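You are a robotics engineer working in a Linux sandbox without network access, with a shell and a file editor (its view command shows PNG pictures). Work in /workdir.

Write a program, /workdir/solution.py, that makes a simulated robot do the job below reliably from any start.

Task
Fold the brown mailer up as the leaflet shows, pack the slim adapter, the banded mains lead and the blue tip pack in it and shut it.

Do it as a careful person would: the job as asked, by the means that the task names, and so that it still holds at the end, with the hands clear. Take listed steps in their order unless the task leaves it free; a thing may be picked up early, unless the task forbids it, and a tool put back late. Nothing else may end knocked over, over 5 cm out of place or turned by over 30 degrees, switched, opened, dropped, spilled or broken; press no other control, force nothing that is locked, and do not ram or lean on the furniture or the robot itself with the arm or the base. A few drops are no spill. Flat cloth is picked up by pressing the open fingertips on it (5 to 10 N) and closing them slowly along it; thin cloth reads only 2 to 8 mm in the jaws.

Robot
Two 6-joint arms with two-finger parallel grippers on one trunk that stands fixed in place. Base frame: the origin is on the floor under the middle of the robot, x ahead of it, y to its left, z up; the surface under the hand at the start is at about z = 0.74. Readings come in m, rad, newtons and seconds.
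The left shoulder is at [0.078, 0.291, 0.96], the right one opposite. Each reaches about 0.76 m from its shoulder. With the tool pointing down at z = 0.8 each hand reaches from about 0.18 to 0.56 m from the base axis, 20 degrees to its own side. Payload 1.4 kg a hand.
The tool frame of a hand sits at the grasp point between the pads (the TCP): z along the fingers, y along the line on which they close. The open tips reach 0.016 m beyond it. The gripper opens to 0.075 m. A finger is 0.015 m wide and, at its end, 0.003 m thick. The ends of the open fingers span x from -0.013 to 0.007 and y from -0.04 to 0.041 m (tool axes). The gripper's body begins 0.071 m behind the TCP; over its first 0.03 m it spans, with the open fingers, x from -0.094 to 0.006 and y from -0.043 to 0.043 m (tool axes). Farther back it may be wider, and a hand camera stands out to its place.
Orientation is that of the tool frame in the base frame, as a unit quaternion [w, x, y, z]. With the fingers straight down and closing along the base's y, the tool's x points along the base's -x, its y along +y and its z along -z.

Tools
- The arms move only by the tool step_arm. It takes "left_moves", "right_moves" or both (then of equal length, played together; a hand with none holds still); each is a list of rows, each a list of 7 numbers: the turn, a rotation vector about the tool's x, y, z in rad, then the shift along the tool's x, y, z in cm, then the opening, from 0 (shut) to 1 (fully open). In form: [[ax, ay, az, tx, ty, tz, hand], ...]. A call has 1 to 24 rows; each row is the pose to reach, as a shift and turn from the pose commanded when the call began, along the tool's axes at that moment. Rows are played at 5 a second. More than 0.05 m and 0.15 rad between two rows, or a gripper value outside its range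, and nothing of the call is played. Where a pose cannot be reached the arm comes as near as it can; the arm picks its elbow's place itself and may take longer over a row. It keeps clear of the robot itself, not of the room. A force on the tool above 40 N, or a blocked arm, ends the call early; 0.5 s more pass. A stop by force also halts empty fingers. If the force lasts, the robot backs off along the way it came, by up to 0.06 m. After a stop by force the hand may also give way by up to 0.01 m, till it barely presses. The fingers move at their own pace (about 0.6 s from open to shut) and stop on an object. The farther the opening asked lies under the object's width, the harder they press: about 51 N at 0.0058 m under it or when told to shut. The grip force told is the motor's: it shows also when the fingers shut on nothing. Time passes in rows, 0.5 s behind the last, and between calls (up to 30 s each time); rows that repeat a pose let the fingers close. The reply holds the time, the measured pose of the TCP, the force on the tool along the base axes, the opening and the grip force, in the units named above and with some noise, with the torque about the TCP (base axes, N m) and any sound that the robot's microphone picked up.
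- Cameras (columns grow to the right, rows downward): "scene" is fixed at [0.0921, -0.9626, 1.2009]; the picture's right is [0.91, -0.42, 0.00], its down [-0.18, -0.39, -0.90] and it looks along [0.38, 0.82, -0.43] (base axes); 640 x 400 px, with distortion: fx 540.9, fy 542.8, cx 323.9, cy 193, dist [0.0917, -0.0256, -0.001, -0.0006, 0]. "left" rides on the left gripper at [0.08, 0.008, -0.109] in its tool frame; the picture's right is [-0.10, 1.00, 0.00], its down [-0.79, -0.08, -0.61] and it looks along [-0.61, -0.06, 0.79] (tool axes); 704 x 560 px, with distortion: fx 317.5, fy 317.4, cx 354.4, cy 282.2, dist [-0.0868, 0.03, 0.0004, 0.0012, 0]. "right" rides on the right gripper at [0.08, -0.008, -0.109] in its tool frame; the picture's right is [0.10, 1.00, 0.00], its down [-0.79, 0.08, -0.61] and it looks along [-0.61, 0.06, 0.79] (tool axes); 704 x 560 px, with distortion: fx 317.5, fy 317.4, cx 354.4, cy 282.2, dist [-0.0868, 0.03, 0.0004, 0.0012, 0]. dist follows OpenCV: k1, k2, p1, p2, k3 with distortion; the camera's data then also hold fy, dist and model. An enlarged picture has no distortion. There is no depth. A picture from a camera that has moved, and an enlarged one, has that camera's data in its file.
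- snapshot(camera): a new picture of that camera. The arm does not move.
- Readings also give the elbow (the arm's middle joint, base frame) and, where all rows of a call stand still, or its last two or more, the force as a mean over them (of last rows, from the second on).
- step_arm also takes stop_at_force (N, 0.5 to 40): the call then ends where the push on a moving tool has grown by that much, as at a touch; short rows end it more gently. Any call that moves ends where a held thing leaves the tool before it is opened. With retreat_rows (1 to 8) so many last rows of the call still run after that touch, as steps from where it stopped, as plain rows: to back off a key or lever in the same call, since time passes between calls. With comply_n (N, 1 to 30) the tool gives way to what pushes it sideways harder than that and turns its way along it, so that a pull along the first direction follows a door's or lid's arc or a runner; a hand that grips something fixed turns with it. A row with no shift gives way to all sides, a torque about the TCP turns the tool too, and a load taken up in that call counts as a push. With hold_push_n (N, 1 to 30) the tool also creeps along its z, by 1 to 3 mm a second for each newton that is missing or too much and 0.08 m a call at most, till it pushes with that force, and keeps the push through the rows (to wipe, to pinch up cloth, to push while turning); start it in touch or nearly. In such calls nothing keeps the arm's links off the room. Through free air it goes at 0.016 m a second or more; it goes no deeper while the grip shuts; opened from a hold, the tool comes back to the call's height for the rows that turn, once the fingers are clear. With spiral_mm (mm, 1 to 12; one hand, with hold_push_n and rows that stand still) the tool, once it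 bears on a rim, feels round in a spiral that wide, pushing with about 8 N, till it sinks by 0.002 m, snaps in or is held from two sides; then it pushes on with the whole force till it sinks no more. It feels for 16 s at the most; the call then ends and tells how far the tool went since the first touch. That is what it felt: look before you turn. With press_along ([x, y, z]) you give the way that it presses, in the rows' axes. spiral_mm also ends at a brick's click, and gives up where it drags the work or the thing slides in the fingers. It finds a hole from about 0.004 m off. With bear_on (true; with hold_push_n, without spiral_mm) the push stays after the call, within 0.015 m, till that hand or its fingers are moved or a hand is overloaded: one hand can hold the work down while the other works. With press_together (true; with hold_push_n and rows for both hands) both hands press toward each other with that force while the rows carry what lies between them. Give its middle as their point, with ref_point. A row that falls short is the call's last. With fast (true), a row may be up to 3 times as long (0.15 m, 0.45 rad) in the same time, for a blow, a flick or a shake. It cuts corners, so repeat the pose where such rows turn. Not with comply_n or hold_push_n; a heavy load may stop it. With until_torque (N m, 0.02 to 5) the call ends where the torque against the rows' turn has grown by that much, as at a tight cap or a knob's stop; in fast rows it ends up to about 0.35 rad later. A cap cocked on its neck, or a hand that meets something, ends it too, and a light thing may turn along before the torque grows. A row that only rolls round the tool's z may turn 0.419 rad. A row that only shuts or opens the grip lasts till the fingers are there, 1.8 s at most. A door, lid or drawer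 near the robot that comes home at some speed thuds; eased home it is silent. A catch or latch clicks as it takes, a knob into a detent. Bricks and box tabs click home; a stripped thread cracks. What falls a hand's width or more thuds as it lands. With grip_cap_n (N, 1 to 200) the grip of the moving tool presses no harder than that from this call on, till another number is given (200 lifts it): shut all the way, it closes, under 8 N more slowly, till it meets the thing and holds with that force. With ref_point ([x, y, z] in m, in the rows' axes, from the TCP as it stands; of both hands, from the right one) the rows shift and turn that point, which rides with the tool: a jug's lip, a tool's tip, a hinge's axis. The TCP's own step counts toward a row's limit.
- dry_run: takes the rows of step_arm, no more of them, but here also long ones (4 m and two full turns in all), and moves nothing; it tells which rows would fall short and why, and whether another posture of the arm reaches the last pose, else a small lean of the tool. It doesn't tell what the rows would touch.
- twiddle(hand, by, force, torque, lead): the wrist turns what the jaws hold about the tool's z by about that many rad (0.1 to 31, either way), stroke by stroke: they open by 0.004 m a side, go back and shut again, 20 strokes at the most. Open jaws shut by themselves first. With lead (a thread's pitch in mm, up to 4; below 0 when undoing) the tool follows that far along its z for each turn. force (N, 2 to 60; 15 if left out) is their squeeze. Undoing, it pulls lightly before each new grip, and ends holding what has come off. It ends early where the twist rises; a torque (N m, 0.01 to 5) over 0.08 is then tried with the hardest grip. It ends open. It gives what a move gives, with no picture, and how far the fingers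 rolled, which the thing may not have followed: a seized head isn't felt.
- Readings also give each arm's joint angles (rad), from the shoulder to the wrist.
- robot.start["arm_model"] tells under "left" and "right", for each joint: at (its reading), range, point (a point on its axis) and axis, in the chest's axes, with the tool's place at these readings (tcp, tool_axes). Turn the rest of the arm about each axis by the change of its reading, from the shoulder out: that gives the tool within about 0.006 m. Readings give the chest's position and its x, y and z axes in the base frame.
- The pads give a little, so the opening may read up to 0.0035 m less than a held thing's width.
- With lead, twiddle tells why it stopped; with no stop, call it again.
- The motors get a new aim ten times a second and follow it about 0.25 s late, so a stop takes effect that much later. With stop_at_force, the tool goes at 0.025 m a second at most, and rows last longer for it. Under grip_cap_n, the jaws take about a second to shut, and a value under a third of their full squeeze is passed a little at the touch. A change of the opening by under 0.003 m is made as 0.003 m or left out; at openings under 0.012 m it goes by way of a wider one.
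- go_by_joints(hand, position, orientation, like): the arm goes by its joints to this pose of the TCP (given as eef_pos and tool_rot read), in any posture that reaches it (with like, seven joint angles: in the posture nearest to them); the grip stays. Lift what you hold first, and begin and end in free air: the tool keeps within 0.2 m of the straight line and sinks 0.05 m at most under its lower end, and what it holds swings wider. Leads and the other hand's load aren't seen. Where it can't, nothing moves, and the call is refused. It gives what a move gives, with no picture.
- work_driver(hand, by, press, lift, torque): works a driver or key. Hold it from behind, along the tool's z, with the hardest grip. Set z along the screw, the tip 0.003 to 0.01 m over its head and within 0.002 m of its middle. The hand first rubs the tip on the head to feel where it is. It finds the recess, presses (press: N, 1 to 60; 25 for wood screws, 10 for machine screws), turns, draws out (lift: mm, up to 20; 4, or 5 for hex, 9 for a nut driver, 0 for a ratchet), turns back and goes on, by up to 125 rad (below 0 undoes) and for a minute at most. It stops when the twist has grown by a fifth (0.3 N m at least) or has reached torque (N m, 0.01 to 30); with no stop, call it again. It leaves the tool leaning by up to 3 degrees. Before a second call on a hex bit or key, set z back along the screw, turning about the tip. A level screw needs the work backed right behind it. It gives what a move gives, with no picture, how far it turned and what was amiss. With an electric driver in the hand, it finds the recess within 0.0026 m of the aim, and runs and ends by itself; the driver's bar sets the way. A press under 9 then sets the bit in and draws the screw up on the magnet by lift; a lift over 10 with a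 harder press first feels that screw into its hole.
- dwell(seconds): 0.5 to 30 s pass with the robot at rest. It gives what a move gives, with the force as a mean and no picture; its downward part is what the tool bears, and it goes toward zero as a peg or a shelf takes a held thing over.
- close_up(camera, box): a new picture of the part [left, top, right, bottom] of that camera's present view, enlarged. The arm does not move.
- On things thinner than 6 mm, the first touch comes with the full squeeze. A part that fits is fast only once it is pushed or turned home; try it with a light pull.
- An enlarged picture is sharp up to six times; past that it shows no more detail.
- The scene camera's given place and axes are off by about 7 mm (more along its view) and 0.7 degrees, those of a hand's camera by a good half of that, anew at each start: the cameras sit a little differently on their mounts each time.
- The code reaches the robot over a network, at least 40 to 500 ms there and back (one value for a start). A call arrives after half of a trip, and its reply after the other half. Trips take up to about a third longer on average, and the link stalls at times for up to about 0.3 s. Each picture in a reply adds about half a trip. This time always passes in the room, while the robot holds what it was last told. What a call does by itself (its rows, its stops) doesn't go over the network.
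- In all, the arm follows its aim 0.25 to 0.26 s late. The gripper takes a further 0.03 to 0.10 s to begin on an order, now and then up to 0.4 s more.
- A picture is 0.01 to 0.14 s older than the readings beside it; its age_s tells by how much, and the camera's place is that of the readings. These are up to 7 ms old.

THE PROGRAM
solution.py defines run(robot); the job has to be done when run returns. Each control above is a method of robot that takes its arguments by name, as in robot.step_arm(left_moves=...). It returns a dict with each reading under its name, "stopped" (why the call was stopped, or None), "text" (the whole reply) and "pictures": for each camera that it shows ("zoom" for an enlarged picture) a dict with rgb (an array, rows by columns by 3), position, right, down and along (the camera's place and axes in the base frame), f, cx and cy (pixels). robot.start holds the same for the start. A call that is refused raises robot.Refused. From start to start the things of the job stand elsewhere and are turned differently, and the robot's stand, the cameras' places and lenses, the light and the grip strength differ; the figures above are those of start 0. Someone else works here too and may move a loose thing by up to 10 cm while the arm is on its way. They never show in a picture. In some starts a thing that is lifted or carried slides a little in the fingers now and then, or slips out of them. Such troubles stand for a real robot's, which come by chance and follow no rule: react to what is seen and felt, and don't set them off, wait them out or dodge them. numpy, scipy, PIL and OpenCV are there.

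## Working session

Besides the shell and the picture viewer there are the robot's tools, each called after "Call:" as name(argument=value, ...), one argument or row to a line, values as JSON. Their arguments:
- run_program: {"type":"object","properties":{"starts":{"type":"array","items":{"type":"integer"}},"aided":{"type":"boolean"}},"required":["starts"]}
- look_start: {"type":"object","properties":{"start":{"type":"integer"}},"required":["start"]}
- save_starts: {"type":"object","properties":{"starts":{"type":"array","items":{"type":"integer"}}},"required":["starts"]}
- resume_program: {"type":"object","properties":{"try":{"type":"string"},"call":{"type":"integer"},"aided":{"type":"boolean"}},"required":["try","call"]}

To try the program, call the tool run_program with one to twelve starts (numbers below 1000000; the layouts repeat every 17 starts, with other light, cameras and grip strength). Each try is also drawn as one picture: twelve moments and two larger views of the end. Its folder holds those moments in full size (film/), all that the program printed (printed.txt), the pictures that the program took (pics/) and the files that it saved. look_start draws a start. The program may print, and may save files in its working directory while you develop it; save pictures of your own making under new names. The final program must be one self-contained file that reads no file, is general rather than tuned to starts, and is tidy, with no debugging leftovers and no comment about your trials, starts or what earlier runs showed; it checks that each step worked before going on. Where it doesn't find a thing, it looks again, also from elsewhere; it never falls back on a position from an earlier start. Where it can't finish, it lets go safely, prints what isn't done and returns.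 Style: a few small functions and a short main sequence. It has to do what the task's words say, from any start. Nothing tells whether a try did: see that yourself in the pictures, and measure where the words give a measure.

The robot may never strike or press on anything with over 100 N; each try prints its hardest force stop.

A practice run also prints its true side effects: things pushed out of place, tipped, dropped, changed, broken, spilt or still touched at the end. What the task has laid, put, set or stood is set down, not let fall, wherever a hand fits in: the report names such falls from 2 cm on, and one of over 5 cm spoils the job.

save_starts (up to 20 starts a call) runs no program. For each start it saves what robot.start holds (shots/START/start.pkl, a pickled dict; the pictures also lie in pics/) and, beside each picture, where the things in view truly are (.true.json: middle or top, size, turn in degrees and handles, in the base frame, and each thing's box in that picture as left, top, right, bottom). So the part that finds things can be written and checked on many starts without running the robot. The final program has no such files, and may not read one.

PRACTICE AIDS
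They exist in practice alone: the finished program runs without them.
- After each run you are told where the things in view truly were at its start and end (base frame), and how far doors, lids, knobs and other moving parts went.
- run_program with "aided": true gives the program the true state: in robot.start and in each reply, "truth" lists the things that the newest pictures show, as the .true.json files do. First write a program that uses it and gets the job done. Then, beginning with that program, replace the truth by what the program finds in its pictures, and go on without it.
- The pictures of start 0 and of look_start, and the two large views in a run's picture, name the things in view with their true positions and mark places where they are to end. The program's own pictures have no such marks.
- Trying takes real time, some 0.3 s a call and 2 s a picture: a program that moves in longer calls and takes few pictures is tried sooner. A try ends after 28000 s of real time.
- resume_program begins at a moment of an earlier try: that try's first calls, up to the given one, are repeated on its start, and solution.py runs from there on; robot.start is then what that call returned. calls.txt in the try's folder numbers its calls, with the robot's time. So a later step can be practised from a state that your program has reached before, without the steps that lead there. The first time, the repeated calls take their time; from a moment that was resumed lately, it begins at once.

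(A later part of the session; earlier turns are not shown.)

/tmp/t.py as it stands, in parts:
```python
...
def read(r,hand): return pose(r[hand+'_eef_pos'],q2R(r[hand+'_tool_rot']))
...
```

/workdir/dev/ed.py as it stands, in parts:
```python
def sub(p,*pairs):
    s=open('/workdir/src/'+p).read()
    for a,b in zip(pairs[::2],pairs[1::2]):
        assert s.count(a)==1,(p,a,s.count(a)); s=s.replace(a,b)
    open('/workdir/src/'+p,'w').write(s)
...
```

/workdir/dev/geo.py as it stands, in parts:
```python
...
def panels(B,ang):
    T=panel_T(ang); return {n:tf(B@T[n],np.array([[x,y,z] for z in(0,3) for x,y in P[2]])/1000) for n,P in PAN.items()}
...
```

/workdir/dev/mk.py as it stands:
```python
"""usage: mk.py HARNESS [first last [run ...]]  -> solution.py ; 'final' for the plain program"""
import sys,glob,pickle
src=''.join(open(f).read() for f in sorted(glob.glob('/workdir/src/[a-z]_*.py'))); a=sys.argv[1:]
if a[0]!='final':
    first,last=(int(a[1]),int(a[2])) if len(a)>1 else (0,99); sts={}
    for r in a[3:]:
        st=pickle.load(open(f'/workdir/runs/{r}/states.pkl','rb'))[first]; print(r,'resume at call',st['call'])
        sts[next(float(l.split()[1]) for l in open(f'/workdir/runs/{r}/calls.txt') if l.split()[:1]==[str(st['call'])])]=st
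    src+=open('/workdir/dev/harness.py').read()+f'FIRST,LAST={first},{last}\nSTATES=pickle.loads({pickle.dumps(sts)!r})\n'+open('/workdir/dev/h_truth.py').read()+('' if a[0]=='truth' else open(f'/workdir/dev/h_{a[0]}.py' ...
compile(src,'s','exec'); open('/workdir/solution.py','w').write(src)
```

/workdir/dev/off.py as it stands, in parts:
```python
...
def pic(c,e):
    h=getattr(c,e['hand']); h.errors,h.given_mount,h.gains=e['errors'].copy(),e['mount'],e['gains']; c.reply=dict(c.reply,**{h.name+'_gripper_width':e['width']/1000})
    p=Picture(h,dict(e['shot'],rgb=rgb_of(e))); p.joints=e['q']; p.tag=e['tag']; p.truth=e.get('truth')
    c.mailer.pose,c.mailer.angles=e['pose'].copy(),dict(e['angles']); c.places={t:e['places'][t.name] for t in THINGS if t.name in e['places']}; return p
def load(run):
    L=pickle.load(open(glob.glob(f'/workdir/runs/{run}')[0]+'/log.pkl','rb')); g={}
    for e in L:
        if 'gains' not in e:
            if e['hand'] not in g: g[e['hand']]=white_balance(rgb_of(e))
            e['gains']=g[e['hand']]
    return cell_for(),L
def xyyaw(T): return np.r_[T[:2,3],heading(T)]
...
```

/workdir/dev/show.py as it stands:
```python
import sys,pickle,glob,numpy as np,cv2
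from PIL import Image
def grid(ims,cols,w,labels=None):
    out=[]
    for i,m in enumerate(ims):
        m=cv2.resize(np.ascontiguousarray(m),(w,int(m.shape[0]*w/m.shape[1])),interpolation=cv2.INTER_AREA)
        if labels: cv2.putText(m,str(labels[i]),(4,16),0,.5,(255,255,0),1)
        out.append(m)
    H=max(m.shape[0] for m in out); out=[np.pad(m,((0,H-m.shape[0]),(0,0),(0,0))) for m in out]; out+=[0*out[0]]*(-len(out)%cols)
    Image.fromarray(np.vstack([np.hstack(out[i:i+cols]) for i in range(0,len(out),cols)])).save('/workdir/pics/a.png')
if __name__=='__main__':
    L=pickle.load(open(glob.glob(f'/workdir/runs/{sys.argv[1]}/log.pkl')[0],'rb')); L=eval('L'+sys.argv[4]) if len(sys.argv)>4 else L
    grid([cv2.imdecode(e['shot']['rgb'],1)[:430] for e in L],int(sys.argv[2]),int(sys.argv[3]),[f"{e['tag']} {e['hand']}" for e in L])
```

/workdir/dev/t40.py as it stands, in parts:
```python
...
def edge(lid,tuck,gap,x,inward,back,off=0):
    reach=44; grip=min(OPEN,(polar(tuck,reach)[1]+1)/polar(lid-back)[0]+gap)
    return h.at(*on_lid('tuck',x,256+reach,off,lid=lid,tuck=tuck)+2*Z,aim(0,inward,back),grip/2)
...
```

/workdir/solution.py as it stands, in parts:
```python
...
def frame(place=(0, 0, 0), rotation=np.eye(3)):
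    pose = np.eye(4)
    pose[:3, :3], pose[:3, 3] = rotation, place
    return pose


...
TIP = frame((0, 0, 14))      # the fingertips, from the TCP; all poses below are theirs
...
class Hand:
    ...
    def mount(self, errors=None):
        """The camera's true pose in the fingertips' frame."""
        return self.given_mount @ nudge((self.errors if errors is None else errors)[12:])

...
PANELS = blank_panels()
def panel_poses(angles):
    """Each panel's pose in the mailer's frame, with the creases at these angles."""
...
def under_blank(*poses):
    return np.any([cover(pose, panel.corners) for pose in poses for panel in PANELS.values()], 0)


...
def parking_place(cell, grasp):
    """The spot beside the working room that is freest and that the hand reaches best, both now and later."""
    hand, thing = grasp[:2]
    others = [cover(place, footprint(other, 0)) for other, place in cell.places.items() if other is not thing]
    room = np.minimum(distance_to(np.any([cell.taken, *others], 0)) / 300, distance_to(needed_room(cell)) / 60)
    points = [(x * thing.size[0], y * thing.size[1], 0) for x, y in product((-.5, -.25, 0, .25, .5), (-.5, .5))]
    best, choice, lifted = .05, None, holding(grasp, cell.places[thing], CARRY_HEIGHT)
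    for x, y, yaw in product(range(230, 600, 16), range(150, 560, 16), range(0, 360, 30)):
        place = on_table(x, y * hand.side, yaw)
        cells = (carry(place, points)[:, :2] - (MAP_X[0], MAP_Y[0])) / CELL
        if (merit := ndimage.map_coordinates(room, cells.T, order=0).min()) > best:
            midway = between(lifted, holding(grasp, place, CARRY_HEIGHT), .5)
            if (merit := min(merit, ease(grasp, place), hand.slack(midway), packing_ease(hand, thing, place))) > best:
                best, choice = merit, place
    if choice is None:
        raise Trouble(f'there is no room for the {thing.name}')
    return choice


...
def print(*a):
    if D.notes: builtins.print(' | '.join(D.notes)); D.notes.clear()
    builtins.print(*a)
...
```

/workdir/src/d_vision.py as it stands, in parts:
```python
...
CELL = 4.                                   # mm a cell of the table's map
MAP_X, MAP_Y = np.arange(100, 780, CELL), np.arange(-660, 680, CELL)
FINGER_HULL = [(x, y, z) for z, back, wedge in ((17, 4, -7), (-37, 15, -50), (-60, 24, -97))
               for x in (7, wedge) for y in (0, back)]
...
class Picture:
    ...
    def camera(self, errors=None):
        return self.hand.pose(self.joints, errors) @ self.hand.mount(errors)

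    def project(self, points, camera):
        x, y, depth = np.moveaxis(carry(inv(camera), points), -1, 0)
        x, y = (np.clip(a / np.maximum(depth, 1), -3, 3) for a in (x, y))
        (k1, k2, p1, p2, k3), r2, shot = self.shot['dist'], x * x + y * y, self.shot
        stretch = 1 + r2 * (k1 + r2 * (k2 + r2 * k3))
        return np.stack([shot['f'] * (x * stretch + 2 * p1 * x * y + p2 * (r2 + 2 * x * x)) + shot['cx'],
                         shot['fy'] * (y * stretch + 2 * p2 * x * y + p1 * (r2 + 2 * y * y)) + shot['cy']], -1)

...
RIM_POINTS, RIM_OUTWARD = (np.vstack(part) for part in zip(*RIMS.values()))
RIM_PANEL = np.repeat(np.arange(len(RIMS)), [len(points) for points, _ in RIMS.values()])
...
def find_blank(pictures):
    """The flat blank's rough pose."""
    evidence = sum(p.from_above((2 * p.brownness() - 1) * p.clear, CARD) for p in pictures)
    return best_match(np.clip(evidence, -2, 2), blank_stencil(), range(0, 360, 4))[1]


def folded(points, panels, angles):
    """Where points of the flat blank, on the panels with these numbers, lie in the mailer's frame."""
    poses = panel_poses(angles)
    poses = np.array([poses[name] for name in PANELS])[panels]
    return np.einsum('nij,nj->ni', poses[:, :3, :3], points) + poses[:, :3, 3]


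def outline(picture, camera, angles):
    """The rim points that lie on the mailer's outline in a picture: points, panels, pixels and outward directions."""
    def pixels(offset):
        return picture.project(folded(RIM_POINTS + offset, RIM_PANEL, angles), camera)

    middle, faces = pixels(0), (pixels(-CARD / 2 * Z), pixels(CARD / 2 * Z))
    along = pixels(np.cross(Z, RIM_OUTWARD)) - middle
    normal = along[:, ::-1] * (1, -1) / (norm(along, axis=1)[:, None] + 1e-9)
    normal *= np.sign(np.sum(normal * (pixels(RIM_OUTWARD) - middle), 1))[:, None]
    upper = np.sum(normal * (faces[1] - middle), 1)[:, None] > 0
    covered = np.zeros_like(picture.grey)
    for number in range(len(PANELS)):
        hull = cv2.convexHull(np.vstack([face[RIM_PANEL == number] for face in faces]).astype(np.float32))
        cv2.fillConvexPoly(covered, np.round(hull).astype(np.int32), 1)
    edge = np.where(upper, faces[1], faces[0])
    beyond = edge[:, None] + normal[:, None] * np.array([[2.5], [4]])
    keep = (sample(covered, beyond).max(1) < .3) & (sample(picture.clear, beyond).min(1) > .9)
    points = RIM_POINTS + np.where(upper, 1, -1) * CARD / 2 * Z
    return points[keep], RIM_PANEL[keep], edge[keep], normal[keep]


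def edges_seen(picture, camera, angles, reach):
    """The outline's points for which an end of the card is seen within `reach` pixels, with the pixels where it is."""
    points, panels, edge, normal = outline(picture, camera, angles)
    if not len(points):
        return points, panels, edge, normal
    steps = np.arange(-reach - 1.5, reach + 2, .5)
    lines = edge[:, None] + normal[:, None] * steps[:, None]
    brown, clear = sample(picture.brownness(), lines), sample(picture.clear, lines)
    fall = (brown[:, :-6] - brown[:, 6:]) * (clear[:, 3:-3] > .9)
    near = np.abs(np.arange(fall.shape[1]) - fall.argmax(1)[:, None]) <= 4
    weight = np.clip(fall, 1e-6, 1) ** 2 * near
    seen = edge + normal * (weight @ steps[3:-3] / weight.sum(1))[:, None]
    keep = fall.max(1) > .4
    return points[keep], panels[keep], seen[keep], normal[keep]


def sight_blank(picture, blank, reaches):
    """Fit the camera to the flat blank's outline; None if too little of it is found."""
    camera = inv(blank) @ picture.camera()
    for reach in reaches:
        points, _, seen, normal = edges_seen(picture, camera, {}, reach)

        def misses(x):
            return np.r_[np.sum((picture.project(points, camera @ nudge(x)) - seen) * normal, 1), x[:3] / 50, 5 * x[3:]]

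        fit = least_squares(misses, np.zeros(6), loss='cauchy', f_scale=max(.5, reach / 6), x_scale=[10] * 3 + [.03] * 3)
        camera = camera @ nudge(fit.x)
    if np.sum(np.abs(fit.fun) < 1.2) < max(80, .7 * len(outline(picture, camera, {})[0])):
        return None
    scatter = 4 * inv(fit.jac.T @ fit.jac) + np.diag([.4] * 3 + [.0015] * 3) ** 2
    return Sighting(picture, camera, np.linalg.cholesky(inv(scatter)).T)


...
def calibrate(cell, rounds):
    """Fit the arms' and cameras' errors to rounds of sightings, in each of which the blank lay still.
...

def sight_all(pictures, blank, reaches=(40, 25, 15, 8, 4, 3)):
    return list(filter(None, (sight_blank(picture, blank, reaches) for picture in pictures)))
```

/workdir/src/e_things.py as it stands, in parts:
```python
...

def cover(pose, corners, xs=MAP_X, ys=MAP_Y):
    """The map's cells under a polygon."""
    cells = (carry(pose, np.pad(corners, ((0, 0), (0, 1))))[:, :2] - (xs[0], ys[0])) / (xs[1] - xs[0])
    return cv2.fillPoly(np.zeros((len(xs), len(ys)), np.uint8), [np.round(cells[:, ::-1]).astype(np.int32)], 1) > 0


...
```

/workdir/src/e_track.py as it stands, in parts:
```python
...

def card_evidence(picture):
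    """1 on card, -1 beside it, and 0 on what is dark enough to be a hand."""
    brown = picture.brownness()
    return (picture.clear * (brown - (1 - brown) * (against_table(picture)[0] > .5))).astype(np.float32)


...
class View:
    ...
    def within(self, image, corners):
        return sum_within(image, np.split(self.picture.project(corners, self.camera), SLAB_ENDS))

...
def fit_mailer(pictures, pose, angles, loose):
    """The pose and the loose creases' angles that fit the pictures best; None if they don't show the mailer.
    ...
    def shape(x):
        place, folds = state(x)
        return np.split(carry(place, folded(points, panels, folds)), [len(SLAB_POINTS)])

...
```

Call:
resume_program(
  try="117_start30",
  call=375,
  aided=true,
)

```text
start 30: the program ran to its end; ended at 642 s after 15 calls; force stops 0; side effects: none; picture: runs/135_start30/film.png
truly, at the start (base frame, m): brown mailer middle [0.297, -0.024, 0.741], turned -91.0 degrees; slim adapter middle [0.301, 0.319, 0.753], turned 126.0 degrees; brown mailer inside top [0.301, -0.024, 0.743], turned -91.0 degrees; banded mains lead middle [0.508, 0.231, 0.749], turned 143.0 degrees; blue tip pack middle [0.233, -0.379, 0.749], turned -117.0 degrees; brown mailer right outer wall middle [0.295, -0.162, 0.741], turned to 0.0 degrees (shut 90.0, open 0.0); brown mailer right wall top middle [0.295, -0.199, 0.741], turned to 0.0 degrees (shut 90.0, open 0.0); brown mailer left wall top middle [0.299, 0.151, 0.741], turned to 0.0 degrees (shut 90.0, open 0.0); brown mailer left back ear middle [0.395, 0.104, 0.741], turned to 0.0 degrees (shut 90.0, open 0.0); brown mailer left inner wall middle [0.299, 0.187, 0.741], turned to 0.0 degrees (shut 90.0, open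 0.0); brown mailer left outer wall middle [0.298, 0.113, 0.741], turned to 0.0 degrees (shut 90.0, open 0.0); brown mailer right back ear middle [0.392, -0.154, 0.741], turned to 0.0 degrees (shut 90.0, open 0.0); brown mailer right inner wall middle [0.295, -0.236, 0.741], turned to 0.0 degrees (shut 90.0, open 0.0); brown mailer right front ear middle [0.199, -0.152, 0.741], turned to -0.0 degrees (shut 90.0, open 0.0); brown mailer back wall middle [0.395, -0.025, 0.741], turned to -0.0 degrees (shut 90.0, open 0.0); brown mailer left lid wing middle [0.493, 0.091, 0.741], turned to 0.0 degrees (shut 90.0, open 0.0)
truly, at the end (base frame, m): brown mailer middle [0.366, 0.067, 0.741], turned -95.0 degrees; slim adapter middle [0.285, 0.437, 0.753], turned -90.0 degrees; brown mailer inside top [0.37, 0.066, 0.743], turned -95.0 degrees; blue tip pack middle [0.333, -0.372, 0.749], turned -59.0 degrees; brown mailer right lid wing middle [0.421, -0.056, 0.873], turned to 0.1 degrees (shut 90.0, open 0.0); brown mailer left lid wing middle [0.44, 0.179, 0.873], turned to 0.2 degrees (shut 90.0, open 0.0); brown mailer right wall top middle [0.358, -0.033, 0.81], turned to 86.6 degrees (shut 90.0, open 0.0); brown mailer left wall top middle [0.374, 0.167, 0.809], turned to 93.2 degrees (shut 90.0, open 0.0); brown mailer right outer wall middle [0.357, -0.036, 0.776], turned to 89.6 degrees (shut 90.0, open 0.0); brown mailer right front ear middle [0.322, -0.03, 0.775], turned to 89.6 degrees (shut 90.0, open 0.0); brown mailer right inner wall middle [0.358, -0.029, 0.776], turned to 92.8 degrees (shut 90.0, open 0.0); brown mailer tuck flap middle [0.432, 0.061, 0.965], turned to -0.0 degrees (shut 90.0, open 0.0); brown mailer left front ear middle [0.339,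 0.169, 0.775], turned to 89.6 degrees (shut 90.0, open 0.0); brown mailer left outer wall middle [0.374, 0.17, 0.776], turned to 89.6 degrees (shut 90.0, open 0.0); brown mailer left inner wall middle [0.374, 0.163, 0.776], turned to 86.2 degrees (shut 90.0, open 0.0); brown mailer lid middle [0.431, 0.061, 0.872], turned to -0.7 degrees (shut 90.0, open 0.0)
truly, parts that move: brown mailer right outer wall turns from 90 (shut) to 0 (open) degrees: 0 at the start, 0 to 89.9 on the way, 89.6 at the end; brown mailer right wall top turns from 90 (shut) to 0 (open) degrees: 0 at the start, 0 to 86.8 on the way, 86.6 at the end; brown mailer left wall top turns from 90 (shut) to 0 (open) degrees: 0 at the start, 0 to 93.2 on the way, 93.2 at the end; brown mailer left back ear turns from 90 (shut) to 0 (open) degrees: 0 at the start, 0 to 90 on the way, 89.6 at the end; brown mailer left inner wall turns from 90 (shut) to 0 (open) degrees: 0 at the start, 0 to 97.8 on the way, 86.2 at the end; brown mailer left outer wall turns from 90 (shut) to 0 (open) degrees: 0 at the start, 0 to 90.3 on the way, 89.6 at the end; brown mailer right back ear turns from 90 (shut) to 0 (open) degrees: 0 at the start, 0 to 0 on the way, 0 at the end; brown mailer right inner wall turns from 90 (shut) to 0 (open) degrees: 0 at the start, 0 to 98.3 on the way, 92.8 at the end
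15  !rwt87 !lwt93 !liw86
t 641 calls 390 real 17
```

```bash
cd /workdir; awk 'length>120{print FILENAME":"FNR": "length": "$0}' src/*.py; python3 dev/mk.py final; python3 - <<'E'
import ast,re,collections
s=open('solution.py').read(); t=ast.parse(s)
names=collections.Counter(re.findall(r'[A-Za-z_]\w*',s))
for n in ast.walk(t):
    if isinstance(n,(ast.FunctionDef,ast.ClassDef)) and names[n.name]<2: print('unused',n.name)
    if isinstance(n,ast.Name) and isinstance(n.ctx,ast.Store) and names[n.id]<2: print('unused var',n.id)
for n in ast.walk(t):
    if isinstance(n,ast.FunctionDef):
        used={m.id for m in ast.walk(n) if isinstance(m,ast.Name) and isinstance(m.ctx,ast.Load)}
        st={m.id for m in ast.walk(n) if isinstance(m,ast.Name) and isinstance(m.ctx,ast.Store)}|{a.arg for a in n.args.args}
        u=st-used-{'_','self'}
        if u: print(n.name,u)
print(len(s.splitlines()))
E
python3 -m pyflakes solution.py 2>&1 | head
```

```text
src/d_vision.py:44: 124:             hull = self.project((np.array(FINGER_HULL) + self.width / 2 * Y) * (1, sign, 1) - TIP[:3, 3], self.hand.mount())
src/d_vision.py:193: 121:         fit = least_squares(misses, np.zeros(6), loss='cauchy', f_scale=max(.5, reach / 6), x_scale=[10] * 3 + [.03] * 3)
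src/e_track.py:71: 122:     card, seen = np.sum([[view.within(image, shape(x)[0]) for image in (view.card, abs(view.card))] for view in views], 0)
src/i_lid.py:121: 121:     for lid, tuck, gap, *force in (9, 72, 13, 0, 1.2), (11, 92, 13, .7, 2.5), (9, 110, 10, 1, 3.5), (12, 117, 4, 0, 4.3):
unused run
1755
python3.13: No module named pyflakes
```

```bash
cd /workdir; cp -r src dev/src_v135; grep -n "outline(\|edges_seen(\|sight_all(\|sight_blank(\|folded(\|cover(\|from_above(" src/*.py | grep -v "^.*def "; cat dev/off.py | head -40
```

```text
src/d_vision.py:136:    evidence = sum(p.from_above((2 * p.brownness() - 1) * p.clear, CARD) for p in pictures)
src/d_vision.py:150:        return picture.project(folded(RIM_POINTS + offset, RIM_PANEL, angles), camera)
src/d_vision.py:170:    points, panels, edge, normal = outline(picture, camera, angles)
src/d_vision.py:188:        points, _, seen, normal = edges_seen(picture, camera, {}, reach)
src/d_vision.py:195:    if np.sum(np.abs(fit.fun) < 1.2) < max(80, .7 * len(outline(picture, camera, {})[0])):
src/d_vision.py:252:    return list(filter(None, (sight_blank(picture, blank, reaches) for picture in pictures)))
src/e_things.py:14:    clear, grey, warm = (picture.from_above(image, 0, np.arange(260, 600, 8.), np.arange(-500, 560, 8.))
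src/e_things.py:28:        votes += p.from_above((2 * plain - 1) * p.clear, 0)
src/e_things.py:78:        evidence += np.dstack([p.from_above(body, thing.size[2] / 2), p.from_above(white, thing.size[2])])
src/e_things.py:79:        seen += p.from_above(p.clear, thing.size[2] / 2)
src/e_things.py:83:            evidence[cover(place, footprint(other, 4))] = -1
src/e_track.py:52:        return np.split(carry(place, folded(points, panels, folds)), [len(SLAB_POINTS)])
src/e_track.py:69:    x = max(refolded(shifted(x)), shifted(refolded(x)), key=likeness)
src/f_setup.py:30:        sightings = sight_all(pictures, find_blank(pictures))
src/f_setup.py:52:    return np.any([cover(pose, panel.corners) for pose in poses for panel in PANELS.values()], 0)
src/f_setup.py:63:    loose = [cover(place, footprint(thing, 22)) for thing, place in cell.places.items()]
src/f_setup.py:67:    cell.station = min(STATIONS, key=lambda station: (behind & cover(station, ROOM)).sum() + station[1, 3] / 20)
src/g_pack.py:140:    return cover(cell.station, ROOM) | (distance_to(under_blank(*way_of_blank(cell))) <= 10)
src/g_pack.py:150:    others = [cover(place, footprint(other, 0)) for other, place in cell.places.items() if other is not thing]
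src/g_pack.py:178:    in_the_way = (cover(place, footprint(thing, -6)) & needed_room(cell)).any()
"""offline helpers: exec this file to load the program's parts and logged pictures"""
import sys,glob,pickle,time,numpy as np
from show import grid
np.set_printoptions(precision=2,suppress=True,linewidth=200,legacy='1.25')
exec(''.join(open(f).read() for f in sorted(glob.glob('/workdir/src/[a-z]_*.py'))))
class FakeRobot:
    Refused=RuntimeError
    def __init__(s,start): s.start=start
def cell_for(start=0): return Cell(FakeRobot(pickle.load(open('/workdir/shots/0/start.pkl','rb'))))
def rgb_of(e): return e['shot']['rgb'] if e['shot']['rgb'].ndim==3 else cv2.imdecode(e['shot']['rgb'],1)
def pic(c,e):
    h=getattr(c,e['hand']); h.errors,h.given_mount,h.gains=e['errors'].copy(),e['mount'],e['gains']; c.reply=dict(c.reply,**{h.name+'_gripper_width':e['width']/1000})
    p=Picture(h,dict(e['shot'],rgb=rgb_of(e))); p.joints=e['q']; p.tag=e['tag']; p.truth=e.get('truth')
    c.mailer.pose,c.mailer.angles=e['pose'].copy(),dict(e['angles']); c.places={t:e['places'][t.name] for t in THINGS if t.name in e['places']}; return p
def load(run):
    L=pickle.load(open(glob.glob(f'/workdir/runs/{run}')[0]+'/log.pkl','rb')); g={}
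    for e in L:
        if 'gains' not in e:
            if e['hand'] not in g: g[e['hand']]=white_balance(rgb_of(e))
            e['gains']=g[e['hand']]
    return cell_for(),L
def xyyaw(T): return np.r_[T[:2,3],heading(T)]
def truth_of(e,name):
    t={t['name']:t for t in e['truth']}.get(name); return None if t is None else on_table(*(1000*np.array(t['centre'][:2])),t['yaw'])
def draw(p,camera,angles,k=2):
    im=cv2.resize(p.shot['rgb'],None,fx=k,fy=k,interpolation=cv2.INTER_CUBIC)
    for u,v in outline(p,camera,angles)[2]: cv2.circle(im,(int(k*u+k/2),int(k*v+k/2)),k,(0,255,0),-1)
    cs,_=cv2.findContours(p.clear.astype(np.uint8),cv2.RETR_LIST,cv2.CHAIN_APPROX_SIMPLE); cv2.drawContours(im,[k*c for c in cs],-1,(255,0,0),1)
    return im[:410*k]
```

```bash
cd /workdir; cat > dev/t60.py <<'E'
import sys; sys.path.insert(0,'/workdir/dev')
exec(open('/workdir/dev/off.py').read())
c,L=load('117_start22'); P=[pic(c,e) for e in L[:8]]
S=sight_all(P,find_blank(P)); print(len(S),[np.round(s.camera[:3,3],4).tolist() for s in S][:3], calibrate(c,[S]), xyyaw(c.mailer.pose))
print(under_blank(c.mailer.pose).sum())
e=[e for e in L if e['tag'].startswith('9.')][-2:]; P=[pic(c,x) for x in e]; r=fit_mailer(P,c.mailer.pose,c.mailer.angles,{'left front ear':87,'front':86}); print(xyyaw(r[0]),r[1]['front'],r[1]['left front ear'])
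E
python3 dev/t60.py; python3 - <<'E'
exec(open('dev/ed.py').read())
sub('d_vision.py',"""            hull = self.project((np.array(FINGER_HULL) + self.width / 2 * Y) * (1, sign, 1) - TIP[:3, 3], self.hand.mount())
            cv2.fillConvexPoly(clear, cv2.convexHull(hull.astype(np.int32)), 0)
""","""            finger = (np.array(FINGER_HULL) + self.width / 2 * Y) * (1, sign, 1) - TIP[:3, 3]
            cv2.fillConvexPoly(clear, cv2.convexHull(self.project(finger, self.hand.mount()).astype(np.int32)), 0)
""",'''def folded(points, panels, angles):
    """Where points of the flat blank, on the panels with these numbers, lie in the mailer's frame."""
    poses = panel_poses(angles)
    poses = np.array([poses[name] for name in PANELS])[panels]
    return np.einsum('nij,nj->ni', poses[:, :3, :3], points) + poses[:, :3, 3]


''','','''def outline(picture, camera, angles):
    """The rim points that lie on the mailer's outline in a picture: points, panels, pixels and outward directions."""''','''def outline(picture, camera):
    """The rim points that lie on the flat blank's outline in a picture, with their pixels and outward directions."""''',
"picture.project(folded(RIM_POINTS + offset, RIM_PANEL, angles), camera)","picture.project(RIM_POINTS + offset, camera)",
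"return points[keep], RIM_PANEL[keep], edge[keep], normal[keep]","return points[keep], edge[keep], normal[keep]",
"def edges_seen(picture, camera, angles, reach):","def edges_seen(picture, camera, reach):",
"points, panels, edge, normal = outline(picture, camera, angles)","points, edge, normal = outline(picture, camera)",
"return points, panels, edge, normal","return points, edge, normal",
"return points[keep], panels[keep], seen[keep], normal[keep]","return points[keep], seen[keep], normal[keep]",
"def sight_blank(picture, blank, reaches):","def sight_blank(picture, blank):",
"    for reach in reaches:\n        points, _, seen, normal = edges_seen(picture, camera, {}, reach)","    for reach in 40, 25, 15, 8, 4, 3:\n        points, seen, normal = edges_seen(picture, camera, reach)",
"f_scale=max(.5, reach / 6), x_scale=[10] * 3 + [.03] * 3)","f_scale=max(.5, reach / 6),\n                            x_scale=[10] * 3 + [.03] * 3)",
"len(outline(picture, camera, {})[0])","len(outline(picture, camera)[0])",
'''def sight_all(pictures, blank, reaches=(40, 25, 15, 8, 4, 3)):
    return list(filter(None, (sight_blank(picture, blank, reaches) for picture in pictures)))
''','''def sight_all(pictures, blank):
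    return list(filter(None, (sight_blank(picture, blank) for picture in pictures)))
''')
sub('e_track.py','''def card_evidence(picture):''','''def folded(points, panels, angles):
    """Where points of the flat blank, on the panels with these numbers, lie in the mailer's frame."""
    poses = panel_poses(angles)
    poses = np.array([poses[name] for name in PANELS])[panels]
    return np.einsum('nij,nj->ni', poses[:, :3, :3], points) + poses[:, :3, 3]


def card_evidence(picture):''',
"""    card, seen = np.sum([[view.within(image, shape(x)[0]) for image in (view.card, abs(view.card))] for view in views], 0)
""","""    card = sum(view.within(view.card, shape(x)[0]) for view in views)
    seen = sum(view.within(abs(view.card), shape(x)[0]) for view in views)
""")
sub('e_things.py',"def cover(pose, corners, xs=MAP_X, ys=MAP_Y):","def cover(pose, corners):",
"""[:, :2] - (xs[0], ys[0])) / (xs[1] - xs[0])
    return cv2.fillPoly(np.zeros((len(xs), len(ys)), np.uint8), [np.round(cells[:, ::-1]).astype(np.int32)], 1) > 0""",
"""[:, :2] - (MAP_X[0], MAP_Y[0])) / CELL
    empty = np.zeros((len(MAP_X), len(MAP_Y)), np.uint8)
    return cv2.fillPoly(empty, [np.round(cells[:, ::-1]).astype(np.int32)], 1) > 0""")
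sub('i_lid.py',"""    for lid, tuck, gap, *force in (9, 72, 13, 0, 1.2), (11, 92, 13, .7, 2.5), (9, 110, 10, 1, 3.5), (12, 117, 4, 0, 4.3):
""","""    for lid, tuck, gap, *force in ((9, 72, 13, 0, 1.2), (11, 92, 13, .7, 2.5), (9, 110, 10, 1, 3.5),
                                   (12, 117, 4, 0, 4.3)):
""")
E
python3 dev/t60.py; awk 'length>120{print FILENAME":"FNR}' src/*.py; python3 dev/mk.py final; grep -n -B3 -A1 "^# -----" solution.py | grep -v "^--$" | awk -F'[-:]' '{print}' | cut -c1-100 | head -70
```

```text
8 [[-249.0228, 11.6647, 351.1299], [-3.4866, -230.3527, 341.2604], [-427.4975, 140.051, 351.6201]] 0.5192294794311594 [417.41  -4.39 -44.54]
9384
[387.07   0.34 -89.51] 75.0 86.0
8 [[-249.0228, 11.6647, 351.1299], [-3.4866, -230.3527, 341.2604], [-427.4975, 140.051, 351.6201]] 0.5192294794311594 [417.41  -4.39 -44.54]
9384
[387.07   0.34 -89.51] 75.0 86.0
23-    """A step did not work out."""
24-
25-
26:# ---------------------------------------------------------------- frames
27-
81-    return spin(np.radians([back, inward, 0])) @ turn(Z, camera) @ np.diag([1., -1, -1])
82-
83-
84:# ---------------------------------------------------------------- arms
85-
339-                leg.hand.take_stock()
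340-            raise Trouble('an arm fell short')
341-
342:# ---------------------------------------------------------------- the mailer
343-
402-        x, y, _ = carry(inv(self.pose), place[:3, 3])
403-        return self.stands() and abs(x) < 95 and abs(y) < 64
404-
405:# ---------------------------------------------------------------- pictures
406-
503-    return x
504-
505-
506:# ---------------------------------------------------------------- finding the mailer
507-
649-    return list(filter(None, (sight_blank(picture, blank) for picture in pictures)))
650-
651-
652:# ---------------------------------------------------------------- finding the things and free r
653-
781-    return norm(step[:2, 3]) < shift and abs((heading(step) + 90) % 180 - 90) < degrees
782-
783-
784:# ---------------------------------------------------------------- following the mailer
785-
876-    raise Trouble('the mailer was lost from sight')
877-
878-
879:# ---------------------------------------------------------------- getting ready
880-
995-    raise Trouble('the blank would not slide into place')
996-
997-
998:# ---------------------------------------------------------------- carrying things
999-
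1191-def packed(cell, thing):
1192-    return cell.mailer.holds(locate(cell, thing))
1193-
1194:# ---------------------------------------------------------------- folding
1195-
1488-    for hand in hands:
1489-        lift(hand, 50)
1490-
1491:# ---------------------------------------------------------------- the lid
1492-
1630-    hand.go(hand.at(25, -40, 120, tool), push=0, pace=8)
1631-
1632-
1633:# ---------------------------------------------------------------- the job
1634-
```

```bash
cd /workdir; sed -i "s|src=''.join(open(f).read() for f in sorted(glob.glob('/workdir/src/\[a-z\]_\*.py')))|src='\\\\n\\\\n\\\\n'.join(open(f).read().strip('\\\\n') for f in sorted(glob.glob('/workdir/src/[a-z]_*.py')))+'\\\\n'|" dev/mk.py; sed -n 3p dev/mk.py; python3 dev/mk.py final; sed -n 338,346p solution.py; tail -3 solution.py
```

```text
src='\n\n\n'.join(open(f).read().strip('\n') for f in sorted(glob.glob('/workdir/src/[a-z]_*.py')))+'\n'; a=sys.argv[1:]
            for leg in legs:
                leg.hand.take_stock()
            raise Trouble('an arm fell short')


# ---------------------------------------------------------------- the mailer

CARD, WALL = 3., 69.      # the card's thickness and the folded mailer's height
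Panel = namedtuple('Panel', 'parent hinge axis corners')
        with suppress(Trouble):
            let_go(cell)
        print(f'Stopped because {trouble}. The mailer is not {", not ".join(to_do)}.')
```

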